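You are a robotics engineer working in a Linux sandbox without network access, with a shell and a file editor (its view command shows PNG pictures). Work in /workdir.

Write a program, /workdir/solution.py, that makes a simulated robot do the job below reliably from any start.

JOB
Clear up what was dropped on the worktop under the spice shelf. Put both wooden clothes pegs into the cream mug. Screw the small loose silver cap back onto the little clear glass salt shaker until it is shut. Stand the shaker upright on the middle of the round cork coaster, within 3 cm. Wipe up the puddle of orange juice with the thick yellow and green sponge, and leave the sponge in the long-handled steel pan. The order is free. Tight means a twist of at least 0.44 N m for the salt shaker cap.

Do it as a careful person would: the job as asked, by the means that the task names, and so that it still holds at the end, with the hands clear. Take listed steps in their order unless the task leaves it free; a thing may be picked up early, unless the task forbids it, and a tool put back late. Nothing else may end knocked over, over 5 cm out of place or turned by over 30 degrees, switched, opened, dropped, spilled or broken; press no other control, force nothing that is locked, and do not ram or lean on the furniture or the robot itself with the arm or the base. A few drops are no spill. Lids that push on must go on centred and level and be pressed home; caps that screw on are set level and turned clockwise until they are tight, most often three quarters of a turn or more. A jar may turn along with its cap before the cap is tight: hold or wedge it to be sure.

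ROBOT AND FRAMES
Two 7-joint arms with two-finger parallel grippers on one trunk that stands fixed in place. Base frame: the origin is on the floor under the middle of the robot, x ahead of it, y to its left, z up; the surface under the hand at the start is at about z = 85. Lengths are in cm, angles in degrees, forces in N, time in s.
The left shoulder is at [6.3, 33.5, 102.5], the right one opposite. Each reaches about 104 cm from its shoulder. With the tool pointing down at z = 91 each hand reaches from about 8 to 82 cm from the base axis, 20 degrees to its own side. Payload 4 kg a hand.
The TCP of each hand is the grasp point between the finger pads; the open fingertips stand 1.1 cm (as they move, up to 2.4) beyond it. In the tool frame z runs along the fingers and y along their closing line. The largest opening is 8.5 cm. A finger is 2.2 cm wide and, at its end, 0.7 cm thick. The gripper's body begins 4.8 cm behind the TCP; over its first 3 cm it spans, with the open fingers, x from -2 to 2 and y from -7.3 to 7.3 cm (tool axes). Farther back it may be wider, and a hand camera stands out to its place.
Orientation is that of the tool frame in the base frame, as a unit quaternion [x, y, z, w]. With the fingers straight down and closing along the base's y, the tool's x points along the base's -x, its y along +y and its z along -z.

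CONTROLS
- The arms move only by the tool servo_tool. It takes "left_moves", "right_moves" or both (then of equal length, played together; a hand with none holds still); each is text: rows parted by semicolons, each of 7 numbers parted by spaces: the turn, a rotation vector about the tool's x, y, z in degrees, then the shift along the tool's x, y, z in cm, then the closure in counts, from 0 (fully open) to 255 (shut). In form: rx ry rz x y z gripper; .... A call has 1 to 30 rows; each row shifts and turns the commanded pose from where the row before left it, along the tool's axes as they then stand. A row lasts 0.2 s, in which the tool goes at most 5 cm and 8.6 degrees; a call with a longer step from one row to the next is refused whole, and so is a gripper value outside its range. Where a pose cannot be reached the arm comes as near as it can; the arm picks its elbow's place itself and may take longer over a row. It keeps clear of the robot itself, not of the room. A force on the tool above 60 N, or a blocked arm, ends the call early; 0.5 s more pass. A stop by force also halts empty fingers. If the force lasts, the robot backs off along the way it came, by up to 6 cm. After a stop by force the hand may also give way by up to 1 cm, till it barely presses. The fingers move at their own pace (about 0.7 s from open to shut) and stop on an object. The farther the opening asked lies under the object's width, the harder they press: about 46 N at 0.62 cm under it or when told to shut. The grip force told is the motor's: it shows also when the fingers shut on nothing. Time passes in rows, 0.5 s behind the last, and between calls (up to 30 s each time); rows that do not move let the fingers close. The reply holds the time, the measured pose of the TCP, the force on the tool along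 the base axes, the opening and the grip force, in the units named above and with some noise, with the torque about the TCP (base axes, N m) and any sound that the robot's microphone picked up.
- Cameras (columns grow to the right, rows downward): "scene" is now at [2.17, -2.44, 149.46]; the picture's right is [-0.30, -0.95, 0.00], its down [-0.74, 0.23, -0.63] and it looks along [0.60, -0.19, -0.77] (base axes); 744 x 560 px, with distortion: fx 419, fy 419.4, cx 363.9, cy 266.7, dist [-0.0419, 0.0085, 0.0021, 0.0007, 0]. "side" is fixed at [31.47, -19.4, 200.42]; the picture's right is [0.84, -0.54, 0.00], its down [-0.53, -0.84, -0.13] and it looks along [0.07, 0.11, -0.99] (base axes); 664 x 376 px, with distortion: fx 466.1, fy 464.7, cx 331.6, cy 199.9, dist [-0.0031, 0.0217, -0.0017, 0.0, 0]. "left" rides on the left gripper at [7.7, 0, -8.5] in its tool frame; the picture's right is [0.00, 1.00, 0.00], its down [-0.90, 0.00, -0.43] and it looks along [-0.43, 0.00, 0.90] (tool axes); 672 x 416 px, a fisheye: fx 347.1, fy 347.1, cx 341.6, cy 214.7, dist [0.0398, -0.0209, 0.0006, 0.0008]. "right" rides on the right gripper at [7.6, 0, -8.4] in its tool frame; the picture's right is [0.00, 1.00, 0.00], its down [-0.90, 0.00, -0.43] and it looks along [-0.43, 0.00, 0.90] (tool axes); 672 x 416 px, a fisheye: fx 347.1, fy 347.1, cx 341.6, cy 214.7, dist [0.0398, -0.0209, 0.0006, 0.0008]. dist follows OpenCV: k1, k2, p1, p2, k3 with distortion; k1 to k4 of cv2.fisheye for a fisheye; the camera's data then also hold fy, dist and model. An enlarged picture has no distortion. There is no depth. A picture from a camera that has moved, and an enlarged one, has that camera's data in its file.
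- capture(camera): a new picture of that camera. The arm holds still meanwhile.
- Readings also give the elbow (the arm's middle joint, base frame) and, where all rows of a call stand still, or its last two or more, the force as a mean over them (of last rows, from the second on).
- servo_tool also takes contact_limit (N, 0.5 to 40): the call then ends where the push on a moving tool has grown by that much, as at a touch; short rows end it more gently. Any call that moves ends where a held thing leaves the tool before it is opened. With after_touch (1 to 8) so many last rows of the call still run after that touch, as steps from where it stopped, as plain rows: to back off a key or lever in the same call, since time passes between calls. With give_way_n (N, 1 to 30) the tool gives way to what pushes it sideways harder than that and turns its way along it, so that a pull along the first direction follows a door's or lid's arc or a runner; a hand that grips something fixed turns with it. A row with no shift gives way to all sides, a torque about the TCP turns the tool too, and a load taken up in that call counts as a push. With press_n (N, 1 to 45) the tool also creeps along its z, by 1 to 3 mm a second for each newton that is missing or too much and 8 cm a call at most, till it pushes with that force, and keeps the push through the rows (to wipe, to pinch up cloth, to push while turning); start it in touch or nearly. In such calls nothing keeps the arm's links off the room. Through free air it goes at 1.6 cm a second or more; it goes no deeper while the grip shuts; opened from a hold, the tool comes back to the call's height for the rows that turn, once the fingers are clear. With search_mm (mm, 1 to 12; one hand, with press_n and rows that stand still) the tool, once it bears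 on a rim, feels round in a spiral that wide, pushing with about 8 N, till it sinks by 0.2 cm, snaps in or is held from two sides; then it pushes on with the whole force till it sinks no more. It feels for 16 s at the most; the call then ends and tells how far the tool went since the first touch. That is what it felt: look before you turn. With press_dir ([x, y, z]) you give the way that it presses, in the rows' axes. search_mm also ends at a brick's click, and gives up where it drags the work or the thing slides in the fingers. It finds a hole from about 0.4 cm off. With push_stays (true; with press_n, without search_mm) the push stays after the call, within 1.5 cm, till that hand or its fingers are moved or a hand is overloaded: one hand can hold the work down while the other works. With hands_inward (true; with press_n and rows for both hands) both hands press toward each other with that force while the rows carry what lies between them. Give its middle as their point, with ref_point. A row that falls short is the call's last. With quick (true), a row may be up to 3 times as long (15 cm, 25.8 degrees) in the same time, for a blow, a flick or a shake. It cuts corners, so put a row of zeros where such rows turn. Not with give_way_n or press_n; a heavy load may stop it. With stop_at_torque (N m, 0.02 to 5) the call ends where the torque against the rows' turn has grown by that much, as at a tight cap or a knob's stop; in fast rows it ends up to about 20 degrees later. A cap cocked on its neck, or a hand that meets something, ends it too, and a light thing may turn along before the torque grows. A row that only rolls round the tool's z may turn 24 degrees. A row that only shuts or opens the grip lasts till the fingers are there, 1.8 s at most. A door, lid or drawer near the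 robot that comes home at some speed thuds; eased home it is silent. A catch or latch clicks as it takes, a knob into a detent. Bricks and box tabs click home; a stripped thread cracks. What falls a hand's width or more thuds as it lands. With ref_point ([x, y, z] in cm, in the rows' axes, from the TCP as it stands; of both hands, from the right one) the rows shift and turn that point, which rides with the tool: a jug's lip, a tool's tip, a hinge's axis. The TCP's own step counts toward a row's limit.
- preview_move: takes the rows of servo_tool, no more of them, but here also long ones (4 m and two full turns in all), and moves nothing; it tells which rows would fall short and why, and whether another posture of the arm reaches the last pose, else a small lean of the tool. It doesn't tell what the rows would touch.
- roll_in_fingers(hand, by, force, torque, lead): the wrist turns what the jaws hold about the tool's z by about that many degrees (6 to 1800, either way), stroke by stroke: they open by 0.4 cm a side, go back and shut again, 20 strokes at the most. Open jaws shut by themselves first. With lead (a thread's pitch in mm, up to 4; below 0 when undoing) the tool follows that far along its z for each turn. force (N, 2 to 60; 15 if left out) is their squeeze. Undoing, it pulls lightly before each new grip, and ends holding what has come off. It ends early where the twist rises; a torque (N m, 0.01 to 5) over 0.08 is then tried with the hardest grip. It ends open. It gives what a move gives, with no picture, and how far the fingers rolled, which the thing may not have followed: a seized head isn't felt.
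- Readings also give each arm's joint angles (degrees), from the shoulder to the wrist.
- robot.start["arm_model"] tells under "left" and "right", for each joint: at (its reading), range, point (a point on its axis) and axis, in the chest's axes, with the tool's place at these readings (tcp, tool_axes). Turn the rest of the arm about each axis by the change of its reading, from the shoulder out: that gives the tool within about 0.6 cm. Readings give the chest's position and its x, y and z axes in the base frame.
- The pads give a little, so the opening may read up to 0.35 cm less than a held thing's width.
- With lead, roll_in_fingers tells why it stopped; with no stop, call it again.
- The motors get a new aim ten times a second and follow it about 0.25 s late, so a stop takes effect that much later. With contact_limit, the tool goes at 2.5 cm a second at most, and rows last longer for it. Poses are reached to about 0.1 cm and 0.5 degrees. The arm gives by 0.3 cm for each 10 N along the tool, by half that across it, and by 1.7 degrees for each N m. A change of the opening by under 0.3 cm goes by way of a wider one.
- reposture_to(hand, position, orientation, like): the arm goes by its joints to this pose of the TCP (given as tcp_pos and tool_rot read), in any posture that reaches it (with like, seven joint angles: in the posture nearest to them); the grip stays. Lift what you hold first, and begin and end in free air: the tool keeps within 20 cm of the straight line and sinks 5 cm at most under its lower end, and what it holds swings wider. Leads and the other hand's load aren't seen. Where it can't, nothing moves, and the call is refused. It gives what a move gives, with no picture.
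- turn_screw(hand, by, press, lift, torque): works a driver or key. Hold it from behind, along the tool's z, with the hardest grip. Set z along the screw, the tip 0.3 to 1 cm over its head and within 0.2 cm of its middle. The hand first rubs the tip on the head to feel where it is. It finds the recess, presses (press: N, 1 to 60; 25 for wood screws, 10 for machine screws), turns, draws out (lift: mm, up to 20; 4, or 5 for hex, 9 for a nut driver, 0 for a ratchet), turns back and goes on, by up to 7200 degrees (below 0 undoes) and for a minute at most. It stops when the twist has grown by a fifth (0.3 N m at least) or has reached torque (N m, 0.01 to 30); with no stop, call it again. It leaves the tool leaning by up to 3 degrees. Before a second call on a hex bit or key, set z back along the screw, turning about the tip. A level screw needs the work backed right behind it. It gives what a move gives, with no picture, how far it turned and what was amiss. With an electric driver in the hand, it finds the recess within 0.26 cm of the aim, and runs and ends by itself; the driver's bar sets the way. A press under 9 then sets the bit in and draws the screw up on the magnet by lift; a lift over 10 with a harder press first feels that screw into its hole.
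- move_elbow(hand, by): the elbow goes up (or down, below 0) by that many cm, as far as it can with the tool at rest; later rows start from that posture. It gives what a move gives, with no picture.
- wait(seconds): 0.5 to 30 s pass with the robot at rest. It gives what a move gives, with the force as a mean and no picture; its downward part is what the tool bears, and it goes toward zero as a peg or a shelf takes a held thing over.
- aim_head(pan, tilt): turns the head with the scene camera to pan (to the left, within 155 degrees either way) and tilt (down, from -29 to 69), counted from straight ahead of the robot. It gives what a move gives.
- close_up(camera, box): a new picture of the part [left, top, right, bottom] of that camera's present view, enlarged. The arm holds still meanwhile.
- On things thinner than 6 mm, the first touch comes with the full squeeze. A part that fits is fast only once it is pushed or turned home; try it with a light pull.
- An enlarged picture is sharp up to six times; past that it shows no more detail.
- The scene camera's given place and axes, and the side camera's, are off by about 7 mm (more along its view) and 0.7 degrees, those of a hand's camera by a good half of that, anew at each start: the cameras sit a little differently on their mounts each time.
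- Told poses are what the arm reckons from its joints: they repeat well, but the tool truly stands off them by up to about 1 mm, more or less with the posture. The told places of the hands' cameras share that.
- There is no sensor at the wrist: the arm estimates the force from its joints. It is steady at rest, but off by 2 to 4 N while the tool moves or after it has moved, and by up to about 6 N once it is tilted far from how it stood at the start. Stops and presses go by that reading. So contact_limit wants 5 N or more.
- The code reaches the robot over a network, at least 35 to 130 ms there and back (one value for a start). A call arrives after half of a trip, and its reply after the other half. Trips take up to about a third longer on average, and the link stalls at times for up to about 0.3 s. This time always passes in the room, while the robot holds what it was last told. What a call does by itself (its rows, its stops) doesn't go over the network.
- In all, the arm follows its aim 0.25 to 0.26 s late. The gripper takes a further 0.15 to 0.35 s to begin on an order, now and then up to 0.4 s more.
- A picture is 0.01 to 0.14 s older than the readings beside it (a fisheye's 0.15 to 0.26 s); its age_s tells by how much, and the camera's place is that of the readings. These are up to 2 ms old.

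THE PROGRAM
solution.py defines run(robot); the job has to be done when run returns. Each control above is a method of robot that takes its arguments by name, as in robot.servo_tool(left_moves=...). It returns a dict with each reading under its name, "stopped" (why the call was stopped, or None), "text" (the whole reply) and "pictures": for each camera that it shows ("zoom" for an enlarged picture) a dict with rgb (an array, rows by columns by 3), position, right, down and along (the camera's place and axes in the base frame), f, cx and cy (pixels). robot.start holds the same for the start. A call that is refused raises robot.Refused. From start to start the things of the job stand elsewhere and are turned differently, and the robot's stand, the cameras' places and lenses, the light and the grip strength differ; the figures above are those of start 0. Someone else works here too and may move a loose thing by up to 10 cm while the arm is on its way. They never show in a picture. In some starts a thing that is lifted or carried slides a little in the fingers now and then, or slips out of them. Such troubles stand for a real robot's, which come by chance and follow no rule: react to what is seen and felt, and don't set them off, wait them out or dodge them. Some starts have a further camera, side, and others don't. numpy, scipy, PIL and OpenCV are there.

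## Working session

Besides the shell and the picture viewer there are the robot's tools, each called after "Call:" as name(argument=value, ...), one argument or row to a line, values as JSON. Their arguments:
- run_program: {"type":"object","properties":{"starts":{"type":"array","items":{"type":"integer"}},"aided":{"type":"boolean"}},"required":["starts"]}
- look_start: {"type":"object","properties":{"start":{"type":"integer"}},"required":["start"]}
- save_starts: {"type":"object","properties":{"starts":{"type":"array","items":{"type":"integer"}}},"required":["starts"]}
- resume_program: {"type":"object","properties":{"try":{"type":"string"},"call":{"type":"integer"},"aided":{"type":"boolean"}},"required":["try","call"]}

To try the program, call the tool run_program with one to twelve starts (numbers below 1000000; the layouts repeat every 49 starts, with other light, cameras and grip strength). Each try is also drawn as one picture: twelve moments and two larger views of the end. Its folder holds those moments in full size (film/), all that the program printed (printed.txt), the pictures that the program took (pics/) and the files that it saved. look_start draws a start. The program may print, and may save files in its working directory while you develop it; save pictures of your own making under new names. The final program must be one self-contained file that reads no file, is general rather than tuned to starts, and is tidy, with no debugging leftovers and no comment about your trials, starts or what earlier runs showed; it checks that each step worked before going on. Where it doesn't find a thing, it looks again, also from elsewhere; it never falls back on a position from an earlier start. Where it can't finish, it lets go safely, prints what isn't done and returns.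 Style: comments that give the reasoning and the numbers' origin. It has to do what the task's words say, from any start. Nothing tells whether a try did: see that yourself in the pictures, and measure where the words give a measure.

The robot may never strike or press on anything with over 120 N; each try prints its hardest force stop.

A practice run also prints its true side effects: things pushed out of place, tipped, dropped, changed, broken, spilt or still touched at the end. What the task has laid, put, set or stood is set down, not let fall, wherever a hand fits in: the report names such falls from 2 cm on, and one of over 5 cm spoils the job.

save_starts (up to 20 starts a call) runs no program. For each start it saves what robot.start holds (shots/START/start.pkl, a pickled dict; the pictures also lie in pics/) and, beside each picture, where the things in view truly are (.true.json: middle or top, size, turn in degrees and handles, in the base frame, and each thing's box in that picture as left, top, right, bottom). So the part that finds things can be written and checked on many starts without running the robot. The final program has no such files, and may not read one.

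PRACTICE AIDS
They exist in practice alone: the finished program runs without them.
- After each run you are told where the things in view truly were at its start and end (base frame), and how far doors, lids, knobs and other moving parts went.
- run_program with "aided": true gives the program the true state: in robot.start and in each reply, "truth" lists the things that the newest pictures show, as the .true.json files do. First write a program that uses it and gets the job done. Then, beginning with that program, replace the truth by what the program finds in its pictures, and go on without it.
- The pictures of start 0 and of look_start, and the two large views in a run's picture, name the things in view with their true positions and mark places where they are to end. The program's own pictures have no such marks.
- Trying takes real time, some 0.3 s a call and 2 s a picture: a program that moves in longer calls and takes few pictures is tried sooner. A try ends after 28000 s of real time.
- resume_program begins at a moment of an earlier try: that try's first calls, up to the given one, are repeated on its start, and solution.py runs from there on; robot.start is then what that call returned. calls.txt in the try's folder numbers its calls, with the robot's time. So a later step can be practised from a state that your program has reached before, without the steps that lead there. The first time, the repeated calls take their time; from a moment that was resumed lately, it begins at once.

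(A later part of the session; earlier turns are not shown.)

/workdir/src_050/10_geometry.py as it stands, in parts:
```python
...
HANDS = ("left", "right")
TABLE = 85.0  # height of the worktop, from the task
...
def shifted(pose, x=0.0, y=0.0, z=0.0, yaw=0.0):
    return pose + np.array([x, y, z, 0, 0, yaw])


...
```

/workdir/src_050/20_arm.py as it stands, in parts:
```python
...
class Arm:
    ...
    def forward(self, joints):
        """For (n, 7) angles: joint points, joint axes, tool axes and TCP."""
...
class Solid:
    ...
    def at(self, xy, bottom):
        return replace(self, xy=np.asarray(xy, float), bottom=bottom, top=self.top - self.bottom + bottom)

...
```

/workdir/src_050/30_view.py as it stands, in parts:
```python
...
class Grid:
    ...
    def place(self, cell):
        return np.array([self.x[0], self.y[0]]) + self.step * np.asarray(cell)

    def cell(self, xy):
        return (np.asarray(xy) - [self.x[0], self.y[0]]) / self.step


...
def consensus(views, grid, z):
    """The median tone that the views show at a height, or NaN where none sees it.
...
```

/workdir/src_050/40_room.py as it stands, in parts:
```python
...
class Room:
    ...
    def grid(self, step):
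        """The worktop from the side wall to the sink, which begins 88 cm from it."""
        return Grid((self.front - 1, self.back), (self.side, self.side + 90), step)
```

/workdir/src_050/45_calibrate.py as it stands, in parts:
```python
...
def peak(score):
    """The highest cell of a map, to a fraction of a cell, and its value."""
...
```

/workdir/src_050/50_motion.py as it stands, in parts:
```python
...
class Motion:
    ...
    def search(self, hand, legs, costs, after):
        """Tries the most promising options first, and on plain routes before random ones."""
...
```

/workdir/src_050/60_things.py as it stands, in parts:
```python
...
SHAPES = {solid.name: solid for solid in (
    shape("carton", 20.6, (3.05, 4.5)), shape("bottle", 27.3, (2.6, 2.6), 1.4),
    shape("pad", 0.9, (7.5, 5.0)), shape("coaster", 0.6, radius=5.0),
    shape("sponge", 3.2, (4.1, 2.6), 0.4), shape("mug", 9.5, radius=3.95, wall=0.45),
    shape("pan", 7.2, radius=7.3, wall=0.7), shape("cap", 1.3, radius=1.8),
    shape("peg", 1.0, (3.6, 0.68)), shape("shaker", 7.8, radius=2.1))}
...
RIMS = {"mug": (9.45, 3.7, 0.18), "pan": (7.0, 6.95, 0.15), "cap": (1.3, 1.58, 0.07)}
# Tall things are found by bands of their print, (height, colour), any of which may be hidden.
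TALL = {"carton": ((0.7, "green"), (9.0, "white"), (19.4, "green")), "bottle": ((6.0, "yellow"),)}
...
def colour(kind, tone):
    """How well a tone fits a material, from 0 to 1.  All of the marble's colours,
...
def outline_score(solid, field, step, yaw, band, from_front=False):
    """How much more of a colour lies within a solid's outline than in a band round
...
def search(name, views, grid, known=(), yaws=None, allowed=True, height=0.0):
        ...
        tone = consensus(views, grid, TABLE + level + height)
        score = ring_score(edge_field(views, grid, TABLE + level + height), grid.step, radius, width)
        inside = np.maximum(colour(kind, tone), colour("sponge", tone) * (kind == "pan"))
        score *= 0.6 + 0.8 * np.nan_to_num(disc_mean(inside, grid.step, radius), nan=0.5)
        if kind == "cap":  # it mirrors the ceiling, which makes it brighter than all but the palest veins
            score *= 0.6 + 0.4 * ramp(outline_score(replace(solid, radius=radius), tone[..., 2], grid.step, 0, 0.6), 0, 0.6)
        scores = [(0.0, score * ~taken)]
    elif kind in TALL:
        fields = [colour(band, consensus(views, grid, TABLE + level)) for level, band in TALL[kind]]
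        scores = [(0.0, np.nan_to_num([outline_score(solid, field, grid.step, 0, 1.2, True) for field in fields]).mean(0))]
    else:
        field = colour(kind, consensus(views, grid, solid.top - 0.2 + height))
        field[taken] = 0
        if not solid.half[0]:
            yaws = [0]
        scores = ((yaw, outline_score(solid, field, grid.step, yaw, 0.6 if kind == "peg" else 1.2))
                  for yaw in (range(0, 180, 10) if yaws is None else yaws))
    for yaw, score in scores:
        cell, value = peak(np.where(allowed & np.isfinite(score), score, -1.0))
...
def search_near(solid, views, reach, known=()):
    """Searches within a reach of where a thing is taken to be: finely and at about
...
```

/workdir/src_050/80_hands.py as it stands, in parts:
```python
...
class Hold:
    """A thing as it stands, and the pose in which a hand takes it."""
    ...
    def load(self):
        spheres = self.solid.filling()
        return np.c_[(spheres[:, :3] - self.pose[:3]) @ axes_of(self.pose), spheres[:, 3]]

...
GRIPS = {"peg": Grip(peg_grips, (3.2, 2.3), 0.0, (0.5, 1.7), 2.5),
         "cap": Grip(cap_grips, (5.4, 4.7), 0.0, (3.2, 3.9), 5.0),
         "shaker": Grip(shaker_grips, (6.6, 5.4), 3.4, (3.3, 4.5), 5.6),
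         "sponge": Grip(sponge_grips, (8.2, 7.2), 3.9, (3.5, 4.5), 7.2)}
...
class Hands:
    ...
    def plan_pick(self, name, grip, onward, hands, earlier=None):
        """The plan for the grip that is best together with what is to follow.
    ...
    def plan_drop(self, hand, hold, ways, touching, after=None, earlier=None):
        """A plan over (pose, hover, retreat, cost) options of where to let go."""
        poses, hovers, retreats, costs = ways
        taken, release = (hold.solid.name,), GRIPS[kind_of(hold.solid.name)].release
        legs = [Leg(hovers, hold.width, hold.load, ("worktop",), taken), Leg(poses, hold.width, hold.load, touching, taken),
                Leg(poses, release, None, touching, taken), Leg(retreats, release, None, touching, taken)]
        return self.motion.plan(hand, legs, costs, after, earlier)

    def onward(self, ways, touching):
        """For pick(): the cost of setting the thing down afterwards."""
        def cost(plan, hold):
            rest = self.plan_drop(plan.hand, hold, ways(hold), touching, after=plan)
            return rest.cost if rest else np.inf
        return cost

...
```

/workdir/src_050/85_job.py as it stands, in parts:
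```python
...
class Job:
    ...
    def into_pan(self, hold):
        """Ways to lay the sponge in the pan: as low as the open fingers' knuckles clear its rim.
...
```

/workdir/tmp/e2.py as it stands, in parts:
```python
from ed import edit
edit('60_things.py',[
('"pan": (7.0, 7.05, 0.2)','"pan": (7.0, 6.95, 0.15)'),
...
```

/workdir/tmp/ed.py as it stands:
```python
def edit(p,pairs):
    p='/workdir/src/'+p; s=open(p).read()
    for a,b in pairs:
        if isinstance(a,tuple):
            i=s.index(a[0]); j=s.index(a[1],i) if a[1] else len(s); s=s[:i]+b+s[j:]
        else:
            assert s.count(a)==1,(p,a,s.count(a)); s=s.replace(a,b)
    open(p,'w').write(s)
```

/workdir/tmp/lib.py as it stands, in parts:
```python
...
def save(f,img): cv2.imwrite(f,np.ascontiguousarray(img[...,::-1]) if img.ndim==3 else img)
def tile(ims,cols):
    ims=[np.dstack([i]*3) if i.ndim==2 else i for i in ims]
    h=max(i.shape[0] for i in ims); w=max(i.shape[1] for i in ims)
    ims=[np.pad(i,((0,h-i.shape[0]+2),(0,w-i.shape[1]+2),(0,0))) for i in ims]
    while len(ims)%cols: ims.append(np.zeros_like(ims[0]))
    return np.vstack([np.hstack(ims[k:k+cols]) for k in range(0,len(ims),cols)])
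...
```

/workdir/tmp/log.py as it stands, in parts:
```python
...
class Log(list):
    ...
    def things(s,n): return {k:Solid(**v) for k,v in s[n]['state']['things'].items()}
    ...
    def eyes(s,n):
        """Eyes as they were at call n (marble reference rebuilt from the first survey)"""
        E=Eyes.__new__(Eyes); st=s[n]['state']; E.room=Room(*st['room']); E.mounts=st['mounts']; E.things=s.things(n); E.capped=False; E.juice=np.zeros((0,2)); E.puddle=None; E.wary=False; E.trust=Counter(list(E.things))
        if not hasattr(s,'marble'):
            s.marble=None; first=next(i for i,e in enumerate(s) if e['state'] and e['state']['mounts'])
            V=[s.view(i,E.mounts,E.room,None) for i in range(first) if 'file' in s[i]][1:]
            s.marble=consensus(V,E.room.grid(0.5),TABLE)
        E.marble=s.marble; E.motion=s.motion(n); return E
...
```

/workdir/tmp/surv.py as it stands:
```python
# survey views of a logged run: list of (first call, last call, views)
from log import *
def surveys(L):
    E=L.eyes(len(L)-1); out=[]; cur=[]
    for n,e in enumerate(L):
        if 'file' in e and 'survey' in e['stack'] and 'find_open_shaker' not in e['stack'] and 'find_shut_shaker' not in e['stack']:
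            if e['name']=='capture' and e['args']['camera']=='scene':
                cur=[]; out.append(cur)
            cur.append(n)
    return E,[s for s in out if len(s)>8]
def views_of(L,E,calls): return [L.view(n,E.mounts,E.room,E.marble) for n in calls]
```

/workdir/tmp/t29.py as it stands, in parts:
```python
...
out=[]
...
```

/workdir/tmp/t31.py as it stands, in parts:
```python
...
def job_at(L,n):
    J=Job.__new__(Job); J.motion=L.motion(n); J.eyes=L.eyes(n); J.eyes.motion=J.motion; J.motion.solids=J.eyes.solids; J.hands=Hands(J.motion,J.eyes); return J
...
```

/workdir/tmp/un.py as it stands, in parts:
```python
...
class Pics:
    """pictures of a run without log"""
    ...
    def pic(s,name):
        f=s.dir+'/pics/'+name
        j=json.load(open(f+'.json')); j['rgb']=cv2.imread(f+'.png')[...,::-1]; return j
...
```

Call:
run_program(
  starts=[39,46,41],
  aided=true,
)

```text
start 39: the program ran to its end; ended at 66 s after 48 calls; force stops 0; side effects: sponge was laid on the spill, not wiped over it; picture: runs/051_start39/film.png
truly, at the start (base frame, cm): clothes peg middle [35.6, 15.0, 85.5], turned -178.0 degrees; mug middle [79.3, 33.8, 89.7], turned 84.0 degrees; clothes peg middle [42.1, 0.5, 85.5], turned -51.0 degrees; salt shaker middle [42.4, -6.3, 88.9], turned 13.0 degrees; coaster top [42.1, -40.8, 85.6], turned 122.0 degrees; sponge middle [31.7, -17.0, 86.6]; milk pan middle [72.7, -35.3, 89.9], turned -74.0 degrees; clothes peg leg middle [34.9, 14.4, 85.5], turned to -0.0 degrees (shut 0.0, open 11.0); salt shaker cap middle [47.3, 15.0, 85.7], turned -90.0 degrees; clothes peg leg middle [43.1, 0.3, 85.5], turned to -0.0 degrees (shut 0.0, open 11.0); scouring pad middle [45.3, 28.0, 85.5], turned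 -2.0 degrees; spice jar middle [73.7, -11.0, 137.2], turned -90.0 degrees; spice jar middle [74.7, -20.0, 137.2], turned -50.0 degrees; jar lid middle [73.7, -11.0, 141.4], turned -90.0 degrees; jar lid middle [74.7, -20.0, 141.4], turned -50.0 degrees; spice bottle middle [74.7, 8.0, 139.0], turned -74.0 degrees
truly, at the end (base frame, cm): clothes peg middle [35.6, 15.0, 85.5], turned -178.0 degrees; mug middle [79.3, 33.8, 89.7], turned 84.0 degrees; clothes peg middle [42.1, 0.5, 85.5], turned -51.0 degrees; salt shaker middle [42.4, -6.3, 88.9], turned 13.0 degrees; coaster top [42.1, -40.8, 85.6], turned 122.0 degrees; sponge middle [31.7, -17.0, 86.6]; milk pan middle [72.7, -35.3, 89.9], turned -74.0 degrees; coaster middle [42.1, -40.8, 85.3], turned 122.0 degrees; scouring pad middle [45.3, 28.0, 85.5], turned -2.0 degrees; salt shaker cap middle [47.3, 15.0, 85.7], turned -90.0 degrees; tap spout middle [75.0, 66.3, 112.2], turned to 0.0 degrees (shut 0.0, open 60.0); clothes peg leg middle [34.9, 14.4, 85.5], turned to -0.0 degrees (shut 0.0, open 11.0); spice bottle middle [74.7, 38.0, 139.0], turned -110.0 degrees; clothes peg leg middle [43.1, 0.3, 85.5], turned to -0.0 degrees (shut 0.0, open 11.0); spice jar middle [74.7, -20.0, 137.2], turned -50.0 degrees; tea tin middle [76.7, -34.0, 139.6], turned -82.0 degrees
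truly, parts that move: clothes peg leg turns from 0 (shut) to 11 (open) degrees: -0 at the start, -0 to -0 on the way, -0 at the end; clothes peg leg turns from 0 (shut) to 11 (open) degrees: -0 at the start, -0 to -0 on the way, -0 at the end; tap spout turns from 0 (shut) to 60 (open) degrees: 0 at the start, 0 to 0 on the way, 0 at the end; sink unit cupboard drawer slides from 0 (shut) to 475 (open) mm: 0 at the start, 0 to 0 on the way, 0 at the end; clothes peg leg turns from 0 (shut) to 11 (open) degrees: -0 at the start, -0 to -0 on the way, -0 at the end
[49] misses {'carton': 1} {'bottle': [82.7, 19.9], 'pad': [45.5, 28.0], 'coaster': [42.1, -40.8], 'sponge': [31.9, -17.0], 'mug': [79.4, 32.0], 'pan': [71.1, -28.1], 'cap': [47.4, 15.0], 'peg 1': [35.6, 14.9], 'peg 2': [42.5, 0.5], 'shaker': [42.4, -6.5]}

start 46: the program ran to its end; ended at 72 s after 47 calls; force stops 0; side effects: sponge was laid on the spill, not wiped over it; picture: runs/051_start46/film.png
truly, at the start (base frame, cm): clothes peg middle [53.1, 30.5, 85.5], turned -74.0 degrees; mug middle [63.7, 22.5, 89.7], turned 48.0 degrees; clothes peg middle [52.9, -10.4, 85.5], turned -95.0 degrees; salt shaker middle [56.2, 1.2, 88.9], turned 133.0 degrees; coaster top [39.2, -27.6, 85.6], turned 177.0 degrees; sponge middle [36.4, 2.5, 86.6]; milk pan middle [62.8, -33.5, 89.9], turned 97.0 degrees; salt shaker cap middle [40.0, 10.0, 85.7], turned -90.0 degrees; coaster middle [39.2, -27.6, 85.3], turned 177.0 degrees; scouring pad middle [38.0, 23.0, 85.5], turned -2.0 degrees; clothes peg leg middle [53.4, -11.2, 85.5], turned to -0.0 degrees (shut 0.0, open 11.0); clothes peg leg middle [53.9, 30.0, 85.5], turned to -0.0 degrees (shut 0.0, open 11.0); lid middle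 [82.5, 15.0, 111.7], turned -90.0 degrees; lid middle [78.5, -14.0, 105.1], turned -90.0 degrees; spice bottle middle [74.7, 18.0, 139.0], turned -92.0 degrees; spice jar middle [73.7, -16.0, 137.2], turned -90.0 degrees
truly, at the end (base frame, cm): clothes peg middle [53.1, 30.5, 85.5], turned -74.0 degrees; mug middle [63.7, 22.5, 89.7], turned 48.0 degrees; clothes peg middle [52.9, -10.4, 85.5], turned -95.0 degrees; salt shaker middle [56.2, 1.2, 88.9], turned 133.0 degrees; coaster top [39.2, -27.6, 85.6], turned 177.0 degrees; sponge middle [36.4, 2.5, 86.6]; milk pan middle [62.8, -33.5, 89.9], turned 97.0 degrees; coaster middle [39.2, -27.6, 85.3], turned 177.0 degrees; clothes peg leg middle [53.9, 30.0, 85.5], turned to -0.0 degrees (shut 0.0, open 11.0); scouring pad middle [38.0, 23.0, 85.5], turned -2.0 degrees; tap spout middle [75.0, 61.3, 112.2], turned to 0.0 degrees (shut 0.0, open 60.0); clothes peg leg middle [53.4, -11.2, 85.5], turned to -0.0 degrees (shut 0.0, open 11.0); salt shaker cap middle [40.0, 10.0, 85.7], turned -90.0 degrees; spice bottle middle [74.7, 33.0, 139.0], turned -110.0 degrees; spice jar middle [74.7, -25.0, 137.2], turned -50.0 degrees; lid middle [78.5, -14.0, 105.1], turned -90.0 degrees
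truly, parts that move: clothes peg leg turns from 0 (shut) to 11 (open) degrees: -0 at the start, -0 to -0 on the way, -0 at the end; clothes peg leg turns from 0 (shut) to 11 (open) degrees: -0 at the start, -0 to -0 on the way, -0 at the end; tap spout turns from 0 (shut) to 60 (open) degrees: 0 at the start, 0 to 0 on the way, 0 at the end; sink unit cupboard drawer slides from 0 (shut) to 475 (open) mm: 0 at the start, 0 to 0 on the way, 0 at the end; clothes peg leg turns from 0 (shut) to 11 (open) degrees: -0 at the start, -0 to -0 on the way, -0 at the end
[48] misses {} {'carton': [78.2, -14.0], 'bottle': [82.6, 15.0], 'pad': [38.1, 22.9], 'coaster': [39.3, -27.6], 'sponge': [36.4, 2.4], 'mug': [62.6, 21.1], 'pan': [63.4, -41.1], 'cap': [40.0, 10.0], 'peg 1': [53.3, 30.5], 'peg 2': [53.1, -10.5], 'shaker': [56.1, 1.2]}

start 41: the program ran to its end; ended at 100 s after 62 calls; force stops 0; side effects: sponge was laid on the spill, not wiped over it; picture: runs/051_start41/film.png
truly, at the start (base frame, cm): clothes peg middle [54.2, 7.5, 85.5], turned -53.0 degrees; mug middle [62.1, 21.1, 89.7], turned 137.0 degrees; clothes peg middle [44.9, -13.9, 85.5], turned -117.0 degrees; salt shaker middle [54.2, 0.2, 88.9], turned -117.0 degrees; coaster top [31.9, -32.3, 85.6], turned 26.0 degrees; sponge middle [32.1, -16.6, 86.6]; milk pan middle [66.5, -40.4, 89.9], turned 6.0 degrees; salt shaker cap middle [33.7, 10.0, 85.7], turned -90.0 degrees; scouring pad middle [31.7, 23.0, 85.5], turned -2.0 degrees; clothes peg leg middle [55.2, 7.3, 85.5], turned to -0.0 degrees (shut 0.0, open 11.0); lid middle [77.5, 15.0, 111.7], turned -90.0 degrees; spice bottle middle [69.7, 18.0, 139.0], turned -92.0 degrees; spice bottle middle [70.9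, 10.5, 139.0], turned -83.0 degrees; clothes peg leg middle [45.1, -14.8, 85.5], turned to -0.0 degrees (shut 0.0, open 11.0); spice bottle middle [70.9, 25.5, 139.0], turned -101.0 degrees; spice jar middle [68.7, -16.0, 137.2], turned -90.0 degrees
truly, at the end (base frame, cm): clothes peg middle [54.2, 7.5, 85.5], turned -53.0 degrees; mug middle [62.1, 21.1, 89.7], turned 137.0 degrees; clothes peg middle [44.9, -13.9, 85.5], turned -117.0 degrees; salt shaker middle [54.2, 0.2, 88.9], turned -117.0 degrees; coaster top [31.9, -32.3, 85.6], turned 26.0 degrees; sponge middle [32.1, -16.6, 86.6]; milk pan middle [66.5, -40.4, 89.9], turned 6.0 degrees; coaster middle [31.9, -32.3, 85.3], turned 26.0 degrees; tap spout middle [70.0, 61.3, 112.2], turned to 0.0 degrees (shut 0.0, open 60.0); clothes peg leg middle [45.1, -14.8, 85.5], turned to -0.0 degrees (shut 0.0, open 11.0); scouring pad middle [31.7, 23.0, 85.5], turned -2.0 degrees; spice jar middle [69.7, -25.0, 137.2], turned -50.0 degrees; spice bottle middle [69.7, 33.0, 139.0], turned -110.0 degrees; lid middle [72.2, -14.0, 105.1], turned -90.0 degrees; tea tin middle [71.7, -39.0, 139.6], turned -82.0 degrees; jar lid middle [69.7, -25.0, 141.4], turned -50.0 degrees
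truly, parts that move: clothes peg leg turns from 0 (shut) to 11 (open) degrees: -0 at the start, -0 to -0 on the way, -0 at the end; clothes peg leg turns from 0 (shut) to 11 (open) degrees: -0 at the start, -0 to -0 on the way, -0 at the end; tap spout turns from 0 (shut) to 60 (open) degrees: 0 at the start, 0 to 0 on the way, 0 at the end; clothes peg leg turns from 0 (shut) to 11 (open) degrees: -0 at the start, -0 to -0 on the way, -0 at the end; sink unit cupboard drawer slides from 0 (shut) to 475 (open) mm: 0 at the start, 0 to 0 on the way, 0 at the end; tap lever turns from 0 (shut) to 40 (open) degrees: 0 at the start, 0 to 0 on the way, 0 at the end
[63] misses {} {'carton': [71.9, -13.9], 'bottle': [77.7, 15.1], 'pad': [31.8, 23.0], 'coaster': [32.0, -32.2], 'sponge': [32.2, -16.6], 'mug': [63.5, 19.9], 'pan': [59.1, -41.0], 'cap': [33.7, 10.0], 'peg 1': [54.5, 7.6], 'peg 2': [45.1, -14.0], 'shaker': [54.1, 0.3]}
```

```bash
cd /workdir/tmp; export OMP_NUM_THREADS=1; cat > t62.py <<'E'
from t31 import *
L=Log('051_start39'); E,S=surveys(L); V=views_of(L,E,S[0][:19])[1:]
g=E.room.grid(0.2)
for name in TALL:
    sc,s=search(name,V,g,[]); print(name,round(sc,2),s.xy); sc,s=search_near(s,V,0.8,[]); print(name,round(sc,2),s.xy)
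    for level,band in TALL[name]:
        f=colour(band,consensus(V,g,TABLE+level)); o=np.nan_to_num(outline_score(SHAPES[name],f,g.step,0,1.2,True)); c,v=peak(o); print('  ',level,band,round(v,2),g.place(c), o[tuple(np.rint(g.cell(s.xy)).astype(int))].round(2))
ims=[cv2.resize(np.clip(v.rgb*90/v.rgb.mean(),0,255).astype(np.uint8),(400,270),interpolation=cv2.INTER_AREA) for v in V]
save('a.png',tile(ims,4))
J=job_at(L,len(L)-1)
for missing in (True,False):
    if not missing: J.eyes.things['carton']=SHAPES['carton'].at([78,-9],TABLE)
    for name in('peg 1','peg 2'):
        t=time.time(); p=J.hands.plan_pick(name,GRIPS['peg'],J.hands.onward(J.into_mug,()),HANDS); print(missing,name,p and (p.hand,p.cost),time.time()-t)
E
time python3 t62.py
```

```text
carton 0.43 [85.4  -9.23]
carton 0.43 [85.38 -9.21]
   0.7 green 0.73 [85.32 -9.21] 0.72
   9.0 white 0.67 [84.46 -0.18] 0.56
   19.4 green 0.32 [61.58 -8.05] 0.0
bottle 0.83 [82.74 19.91]
bottle 0.83 [82.73 19.9 ]
   6.0 yellow 0.83 [82.74 19.91] 0.83
True peg 1 None 37.8945415019989
True peg 2 None 26.057783842086792
False peg 1 ('left', np.float64(2.808255448462968)) 24.38321828842163
False peg 2 ('left', np.float64(4.642477667183743)) 19.525954008102417
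real	1m53.978s
user	1m48.362s
sys	0m2.738s
```

View /workdir/tmp/a.png

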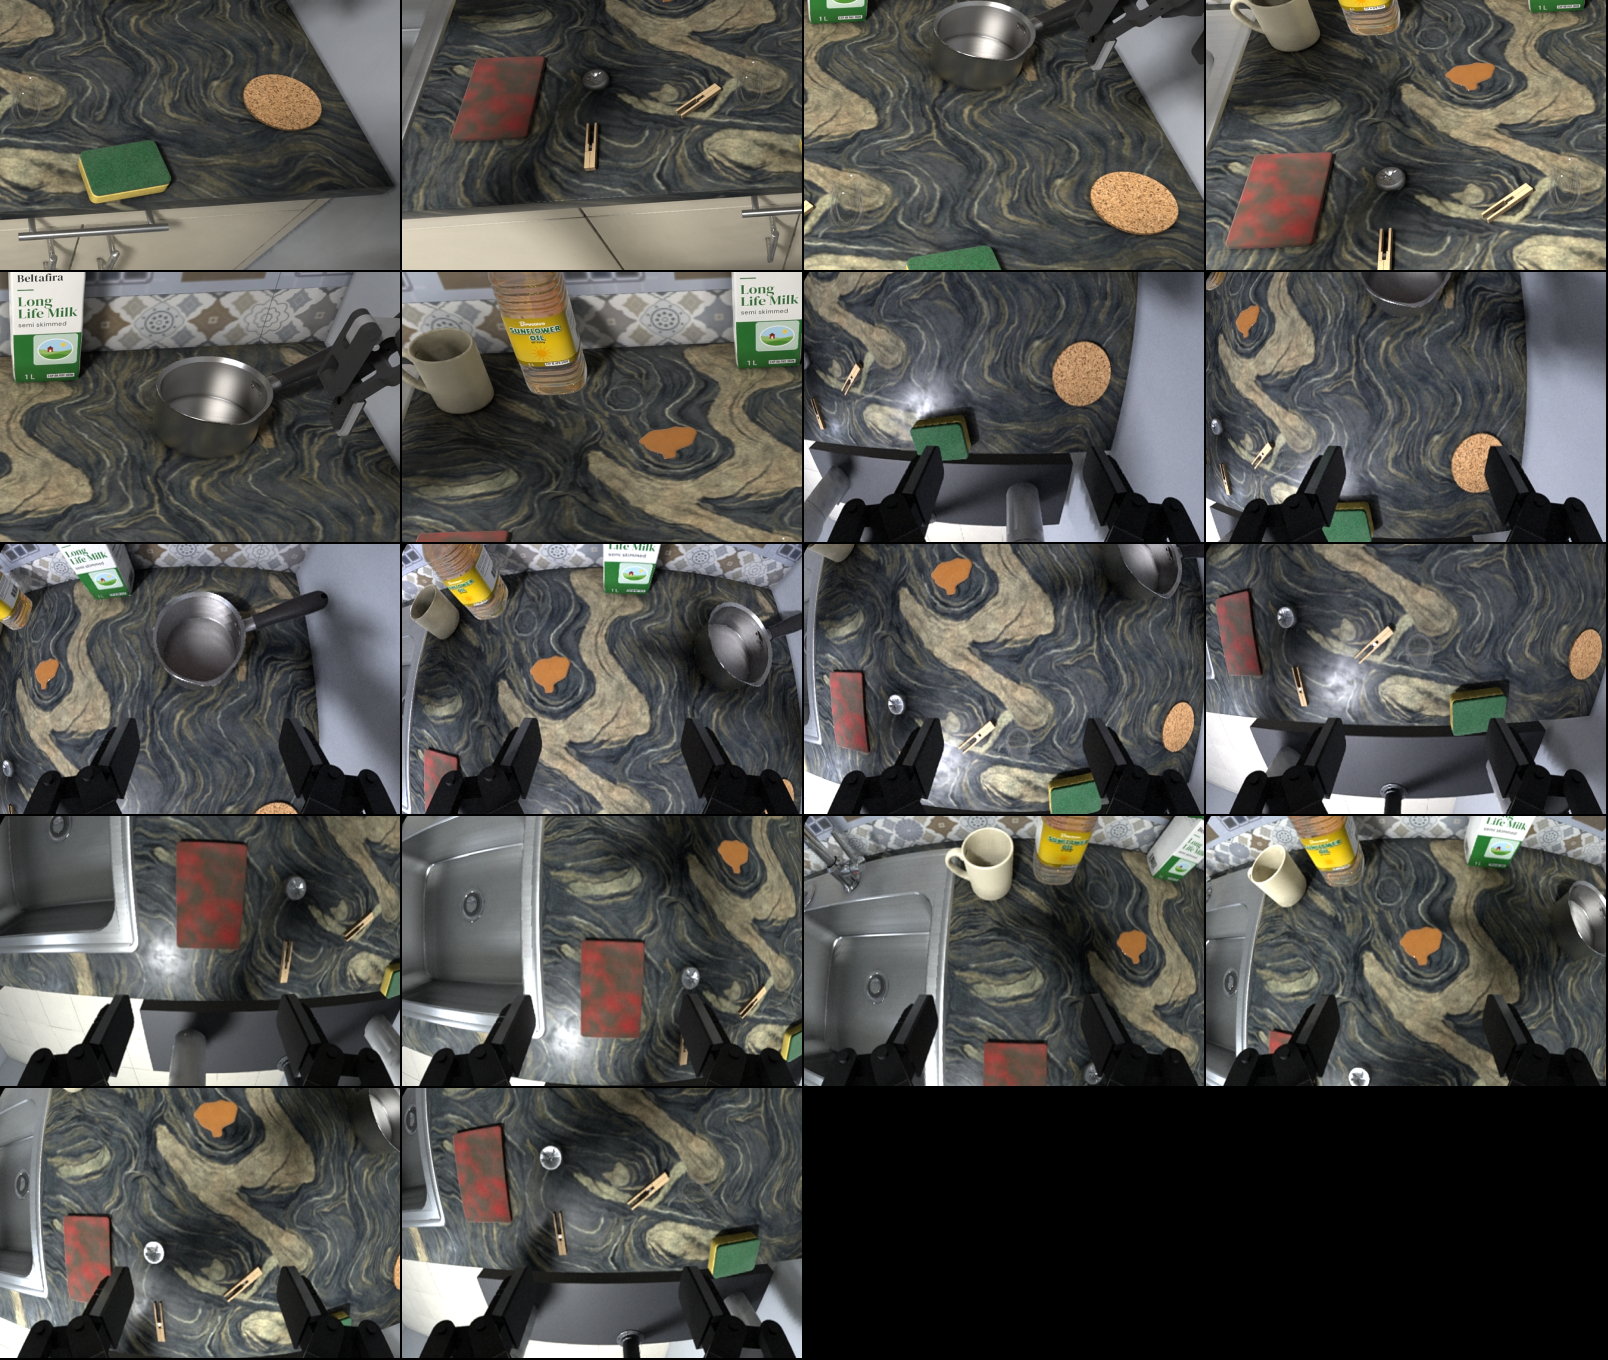

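```bash
cd /workdir/tmp; export OMP_NUM_THREADS=1; cat > t63.py <<'E'
from t31 import *
for run in sys.argv[1:]:
    L=Log(run); E,S=surveys(L); V=views_of(L,E,S[0][:19])[1:]
    g=E.room.grid(0.2); out=[]
    for name in TALL:
        o=np.array([outline_score(SHAPES[name],colour(band,consensus(V,g,TABLE+level)),g.step,0,1.2,True) for level,band in TALL[name]])
        old=np.nan_to_num(o).mean(0); new=np.nansum(o,0)/np.maximum(np.isfinite(o).sum(0),min(2,len(o)))
        c,v=peak(new); xy=g.place(c); far=np.linalg.norm(g.xy-xy,axis=-1)>12
        out.append('%s old %.2f new %.2f at %s (back-%.1f) bands %s other %.2f'%(name,old.max(),v,xy.round(1),E.room.back-xy[0],o[(slice(None),)+tuple(np.rint(c).astype(int))].round(2),new[far].max()))
    print(run,*out,flush=True)
E
(python3 t63.py 051_start39 051_start46 051_start41 047_start20 047_start21 047_start22 047_start23 047_start24 047_start28 047_start3 047_start58 047_start61 047_start63 > a.txt 2>&1 &  python3 t63.py 047_start64 047_start75 035_start10 035_start11 035_start13 035_start14 035_start15 035_start16 035_start17 035_start18 035_start19 035_start25 035_start26 035_start27 > b.txt 2>&1; wait); cat a.txt b.txt
```

```text
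051_start39 carton old 0.43 new 0.64 at [85.4 -9.2] (back-4.9) bands [0.72 0.56  nan] other 0.31 bottle old 0.83 new 0.83 at [82.7 19.9] (back-7.5) bands [0.83] other 0.03
051_start46 carton old 0.73 new 0.73 at [ 78.1 -14.1] (back-11.9) bands [0.76 0.58 0.84] other 0.35 bottle old 0.83 new 0.83 at [82.6 15. ] (back-7.4) bands [0.83] other 0.01
051_start41 carton old 0.73 new 0.73 at [ 71.9 -13.9] (back-13.1) bands [0.8  0.53 0.86] other 0.36 bottle old 0.83 new 0.83 at [77.7 15. ] (back-7.3) bands [0.83] other 0.00
047_start20 carton old 0.71 new 0.71 at [72.5 -8.9] (back-12.5) bands [0.77 0.55 0.81] other 0.38 bottle old 0.84 new 0.84 at [77.6 20.1] (back-7.4) bands [0.84] other 0.00
047_start21 carton old 0.70 new 0.70 at [ 72. -19.] (back-13.0) bands [0.68 0.55 0.88] other 0.30 bottle old 0.85 new 0.85 at [77.6 10. ] (back-7.4) bands [0.85] other 0.00
047_start22 carton old 0.71 new 0.71 at [ 70.7 -19. ] (back-14.3) bands [0.81 0.49 0.83] other 0.33 bottle old 0.84 new 0.84 at [77.7 10. ] (back-7.3) bands [0.84] other 0.00
047_start23 carton old 0.74 new 0.74 at [ 72.4 -19.2] (back-12.8) bands [0.8  0.56 0.87] other 0.32 bottle old 0.83 new 0.83 at [77.6  9.9] (back-7.7) bands [0.83] other 0.00
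047_start24 carton old 0.75 new 0.75 at [ 78.4 -14.1] (back-11.4) bands [0.82 0.59 0.85] other 0.31 bottle old 0.85 new 0.85 at [82.7 15. ] (back-7.1) bands [0.85] other 0.01
047_start28 carton old 0.43 new 0.64 at [ 77.  -17.1] (back-8.0) bands [0.78 0.51  nan] other 0.38 bottle old 0.83 new 0.83 at [77.6 15. ] (back-7.4) bands [0.83] other 0.03
047_start3 carton old 0.72 new 0.72 at [ 69.4 -14. ] (back-15.8) bands [0.77 0.53 0.86] other 0.33 bottle old 0.85 new 0.85 at [77.6 15.1] (back-7.7) bands [0.85] other 0.00
047_start58 carton old 0.69 new 0.69 at [ 77.2 -22.6] (back-7.8) bands [0.77 0.5  0.81] other 0.32 bottle old 0.84 new 0.84 at [77.7  9.9] (back-7.3) bands [0.84] other 0.01
047_start61 carton old 0.72 new 0.72 at [ 70.6 -19. ] (back-14.4) bands [0.8  0.5  0.85] other 0.32 bottle old 0.84 new 0.84 at [77.7 10. ] (back-7.3) bands [0.84] other 0.03
047_start63 carton old 0.74 new 0.74 at [ 72.4 -19. ] (back-12.6) bands [0.78 0.56 0.87] other 0.30 bottle old 0.83 new 0.83 at [77.6  9.9] (back-7.4) bands [0.83] other 0.00
047_start64 carton old 0.73 new 0.73 at [69.9 -9.1] (back-14.8) bands [0.74 0.6  0.85] other 0.36 bottle old 0.85 new 0.85 at [77.5 19.9] (back-7.2) bands [0.85] other 0.00
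047_start75 carton old 0.71 new 0.71 at [ 77.1 -16.3] (back-8.4) bands [0.77 0.52 0.85] other 0.29 bottle old 0.83 new 0.83 at [77.6 15. ] (back-7.9) bands [0.83] other 0.01
035_start10 carton old 0.70 new 0.70 at [ 77.1 -22.5] (back-7.9) bands [0.72 0.52 0.87] other 0.30 bottle old 0.85 new 0.85 at [77.6 10. ] (back-7.4) bands [0.85] other 0.01
035_start11 carton old 0.65 new 0.65 at [ 77.2 -11.4] (back-7.8) bands [0.58 0.57 0.8 ] other 0.36 bottle old 0.84 new 0.84 at [77.6 15. ] (back-7.4) bands [0.84] other 0.01
035_start13 carton old 0.68 new 0.68 at [ 77.1 -17.8] (back-7.9) bands [0.67 0.48 0.9 ] other 0.36 bottle old 0.83 new 0.83 at [77.5 14.9] (back-7.5) bands [0.83] other 0.00
035_start14 carton old 0.72 new 0.72 at [ 72.2 -18.9] (back-12.8) bands [0.81 0.52 0.82] other 0.30 bottle old 0.86 new 0.86 at [77.6 10.1] (back-7.4) bands [0.86] other 0.01
035_start15 carton old 0.72 new 0.72 at [70.  -9.1] (back-15.0) bands [0.73 0.56 0.86] other 0.39 bottle old 0.81 new 0.81 at [77.6 19.9] (back-7.4) bands [0.81] other 0.00
035_start16 carton old 0.67 new 0.67 at [ 82.1 -22.4] (back-7.7) bands [0.7  0.48 0.83] other 0.28 bottle old 0.86 new 0.86 at [82.6 10. ] (back-7.2) bands [0.86] other 0.00
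035_start17 carton old 0.75 new 0.75 at [ 70.6 -14. ] (back-14.4) bands [0.82 0.56 0.88] other 0.35 bottle old 0.83 new 0.83 at [77.7 15. ] (back-7.3) bands [0.83] other 0.00
035_start18 carton old 0.68 new 0.68 at [ 77.2 -22.6] (back-7.8) bands [0.75 0.46 0.83] other 0.32 bottle old 0.86 new 0.86 at [77.6 10.2] (back-7.4) bands [0.86] other 0.01
035_start19 carton old 0.75 new 0.75 at [ 77.8 -19. ] (back-12.2) bands [0.82 0.57 0.86] other 0.33 bottle old 0.85 new 0.85 at [82.6 10. ] (back-7.4) bands [0.85] other 0.01
035_start25 carton old 0.72 new 0.72 at [ 84.1 -19.2] (back-15.9) bands [0.78 0.56 0.83] other 0.34 bottle old 0.86 new 0.86 at [92.7 10. ] (back-7.3) bands [0.86] other 0.04
035_start26 carton old 0.72 new 0.72 at [ 77.1 -16.3] (back-8.2) bands [0.79 0.52 0.85] other 0.31 bottle old 0.82 new 0.82 at [77.6 15. ] (back-7.7) bands [0.82] other 0.00
035_start27 carton old 0.72 new 0.72 at [ 77.2 -11.6] (back-7.8) bands [0.78 0.6  0.79] other 0.36 bottle old 0.83 new 0.83 at [77.6 14.9] (back-7.4) bands [0.83] other 0.00
```

```bash
cd /workdir/tmp; python3 - <<'E'
from ed import edit
edit('60_things.py',[('''        fields = [colour(band, consensus(views, grid, TABLE + level)) for level, band in TALL[kind]]
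        scores = [(0.0, np.nan_to_num([outline_score(solid, field, grid.step, 0, 1.2, True) for field in fields]).mean(0))]
''','''        bands = [outline_score(solid, colour(band, consensus(views, grid, TABLE + level)), grid.step, 0, 1.2, True)
                 for level, band in TALL[kind]]
        scores = [(0.0, np.nansum(bands, 0) / np.maximum(np.isfinite(bands).sum(0), min(len(bands), 2)))]
'''),('''(height, colour), any of which may be hidden.''','''(height, colour), one of which may be out of sight.''')])
E
cat ../runs/050_start41/printed.txt; sed -n 95,175p ../runs/050_start41/calls.txt | awk '{printf "%s:%s:%s ",$1,$2,$4}'; ls ../runs/050_start41/film
```

```text
87 s: put the peg 1 into the mug.
147 s: put the peg 2 into the mug.
209 s: wipe up the juice and leave the sponge in the pan.
Trouble: there is no way to set the sponge down.
332 s: screw the cap onto the shaker.
536 s: stand the shaker on the coaster.
571 s: wipe up the juice and leave the sponge in the pan.
Trouble: there is no way to set the sponge down.
645 s: wipe up the juice and leave the sponge in the pan.
Trouble: there is no way to set the sponge down.
733 s: wipe up the juice and leave the sponge in the pan.
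Trouble: there is no way to set the sponge down.
823 s: wipe up the juice and leave the sponge in the pan.
All done.
95:198.3:capture 96:199.8:servo_tool 97:201.2:servo_tool 98:202.3:servo_tool 99:208.6:servo_tool 100:208.7:capture 101:209.3:close_up 102:222.2:servo_tool 103:225.4:servo_tool 104:225.5:capture 105:225.6:capture 106:228.1:servo_tool 107:231.9:servo_tool 108:233.4:servo_tool 109:234.8:servo_tool 110:238.6:servo_tool 111:238.7:capture 112:238.8:capture 113:239.2:close_up 114:240.6:servo_tool 115:243.2:servo_tool 116:247.4:servo_tool 117:251.7:servo_tool 118:255.9:servo_tool 119:257.3:servo_tool 120:261.2:servo_tool 121:261.3:capture 122:261.5:capture 123:261.6:close_up 124:266.5:servo_tool 125:269.9:servo_tool 126:270.0:capture 127:270.2:capture 128:271.5:servo_tool 129:273.3:servo_tool 130:275.2:servo_tool 131:276.8:servo_tool 132:277.8:servo_tool 133:280.3:servo_tool 134:280.4:capture 135:280.7:close_up 136:280.9:close_up 137:281.0:close_up 138:281.2:close_up 139:281.3:close_up 140:281.5:close_up 141:283.0:servo_tool 142:283.1:capture 143:284.6:servo_tool 144:284.7:capture 145:286.2:servo_tool 146:286.3:capture 147:288.8:servo_tool 148:288.9:capture 149:290.4:servo_tool 150:290.5:capture 151:292.0:servo_tool 152:292.1:capture 153:295.4:reposture_to 154:298.1:servo_tool 155:300.0:servo_tool 156:300.1:capture 157:301.6:servo_tool 158:301.7:capture 159:303.2:servo_tool 160:303.3:capture 161:305.6:servo_tool 162:305.7:capture 163:307.2:servo_tool 164:307.4:capture 165:308.9:servo_tool 166:309.0:capture 167:312.1:servo_tool 168:323.2:close_up 169:327.2:servo_tool 170:327.4:capture 171:327.6:close_up 172:331.1:servo_tool 173:332.2:servo_tool 174:347.2:servo_tool 175:351.5:servo_tool 00_0s.png
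01_59s.png
02_130s.png
03_209s.png
04_280s.png
05_411s.png
06_543s.png
07_586s.png
08_672s.png
09_777s.png
10_872s.png
11_923s.png
```

View /workdir/runs/050_start41/film.png

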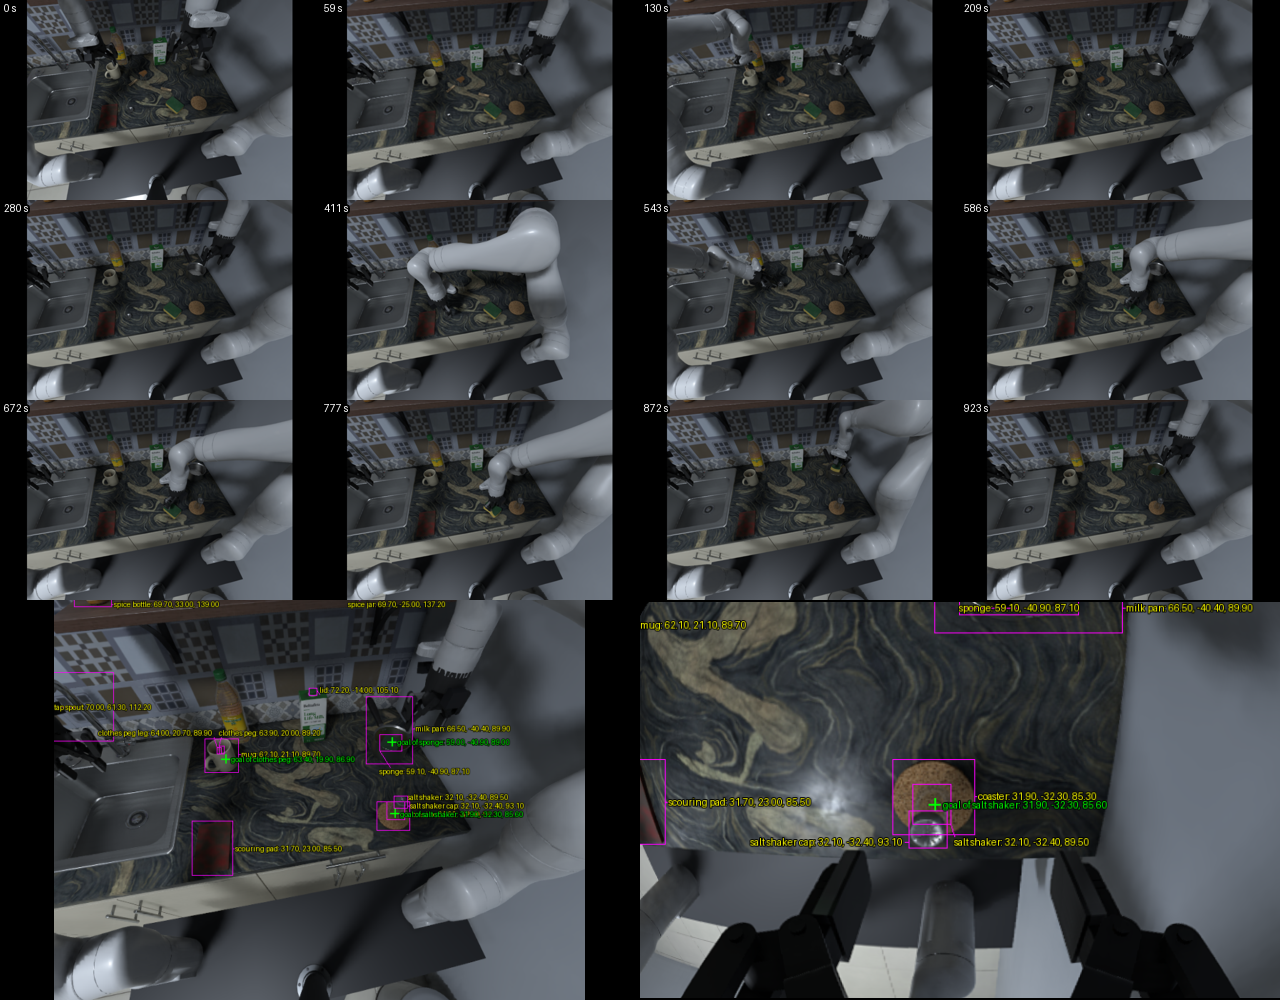

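```bash
cd /workdir/tmp; export OMP_NUM_THREADS=1; cat > t64.py <<'E'
from t31 import *
from un import Pics
L=Log('051_start41'); J=job_at(L,len(L)-1); E=J.eyes; M=J.motion
for k in('peg 1','peg 2'): E.things.pop(k)
print(E.room,{k:(v.xy.round(1),v.yaw) for k,v in E.things.items()})
t=time.time(); p=J.hands.plan_pick('sponge',GRIPS['sponge'],J.hands.onward(J.into_pan,()),HANDS); print(p.hand,p.cost,p.poses,time.time()-t)
hold=Hold(E.things['sponge'],p.poses[1],4.5); d=J.hands.plan_drop(p.hand,hold,J.into_pan(hold),(),after=p); print(d.cost,d.route,d.poses,d.joints)
def setarm(M,hand,q,opening):
    _,_,R,tcp=M.arms[hand].forward(q[None]); M.reading[hand+'_joint angles']=q; M.reading[hand+'_tcp_pos']=tcp[0]; M.reading[hand+'_tool_rot']=Rotation.from_matrix(R[0]).as_quat(); M.reading[hand+'_opening']=opening
sp=E.things.pop('sponge'); setarm(M,p.hand,p.joints,3.9)
for w in (4.5,3.9,3.7):
  for dz in (0,0.1,0.2,-0.1):
    hold=Hold(sp,shifted(p.poses[1],z=dz),w); M.load[p.hand]=hold.load
    d=J.hands.plan_drop(p.hand,hold,J.into_pan(hold),()); print(w,dz,d and (d.cost,d.option,d.poses[1]))
P=Pics('050_start41')
for n in P.names:
    if 'right' in n and 100<int(n.split('_')[0])<160: 
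        j=P.pic(n); print(n,np.round(j['position'],1),np.round(j['along'],2))
E
time python3 t64.py
```

```text
Room(back=85.0, side=-54.5) {'carton': (array([ 71.9, -13.9]), 0.0), 'bottle': (array([77.7, 15.1]), 0.0), 'pad': (array([31.8, 23. ]), -2.0), 'coaster': (array([ 32. , -32.2]), 0.0), 'sponge': (array([ 32.2, -16.6]), 36.0), 'mug': (array([63.5, 19.9]), 132.0), 'pan': (array([ 59.1, -41. ]), 9.0), 'cap': (array([33.7, 10. ]), 0.0), 'shaker': (array([54.1,  0.3]), 0.0)}
right 1.0278527297852602 [[ 32.2  -16.55  95.58   0.     0.    36.  ]
 [ 32.2  -16.55  88.58   0.     0.    36.  ]
 [ 32.2  -16.55  88.58   0.     0.    36.  ]
 [ 32.2  -16.55  91.08   0.     0.    36.  ]] 10.101877927780151
10.07940883796944 [[ 32.2  -16.55 100.     0.     0.    36.  ]
 [ 42.82 -38.71 100.    12.     0.   -24.  ]
 [ 58.66 -40.98  98.24  12.     0.   -24.  ]] [[ 58.66 -40.98  98.24  12.     0.   -24.  ]
 [ 59.07 -40.98  90.08   0.     0.   -24.  ]
 [ 59.07 -40.98  90.08   0.     0.   -24.  ]
 [ 58.66 -40.98  96.74  12.     0.   -24.  ]] [  3.03  26.39  19.45  89.55 -13.98  54.35  -3.25]
4.5 0 (np.float64(10.079407696756371), np.int64(140), array([ 59.07, -40.98,  90.08,   0.  ,   0.  , -24.  ]))
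4.5 0.1 None
4.5 0.2 None
4.5 -0.1 None
3.9 0 None
3.9 0.1 None
3.9 0.2 None
3.9 -0.1 None
3.7 0 None
3.7 0.1 None
3.7 0.2 None
3.7 -0.1 None
107_right [ 51.4  19.9 104. ] [ 0.94 -0.   -0.34]
111_right [51.4 20.  96.4] [ 0.94 -0.   -0.33]
123_right [ 38.4 -12.  104. ] [-0.35 -0.25 -0.9 ]
131_right [ 70.1  -3.5 101.4] [-0.42 -0.04 -0.91]
142_right [ 62.3  -9.4 103.3] [-0.42 -0.05 -0.91]
147_right [ 38.4 -11.9  99.8] [-0.34 -0.25 -0.91]
real	1m16.464s
user	1m9.079s
sys	0m2.841s
```

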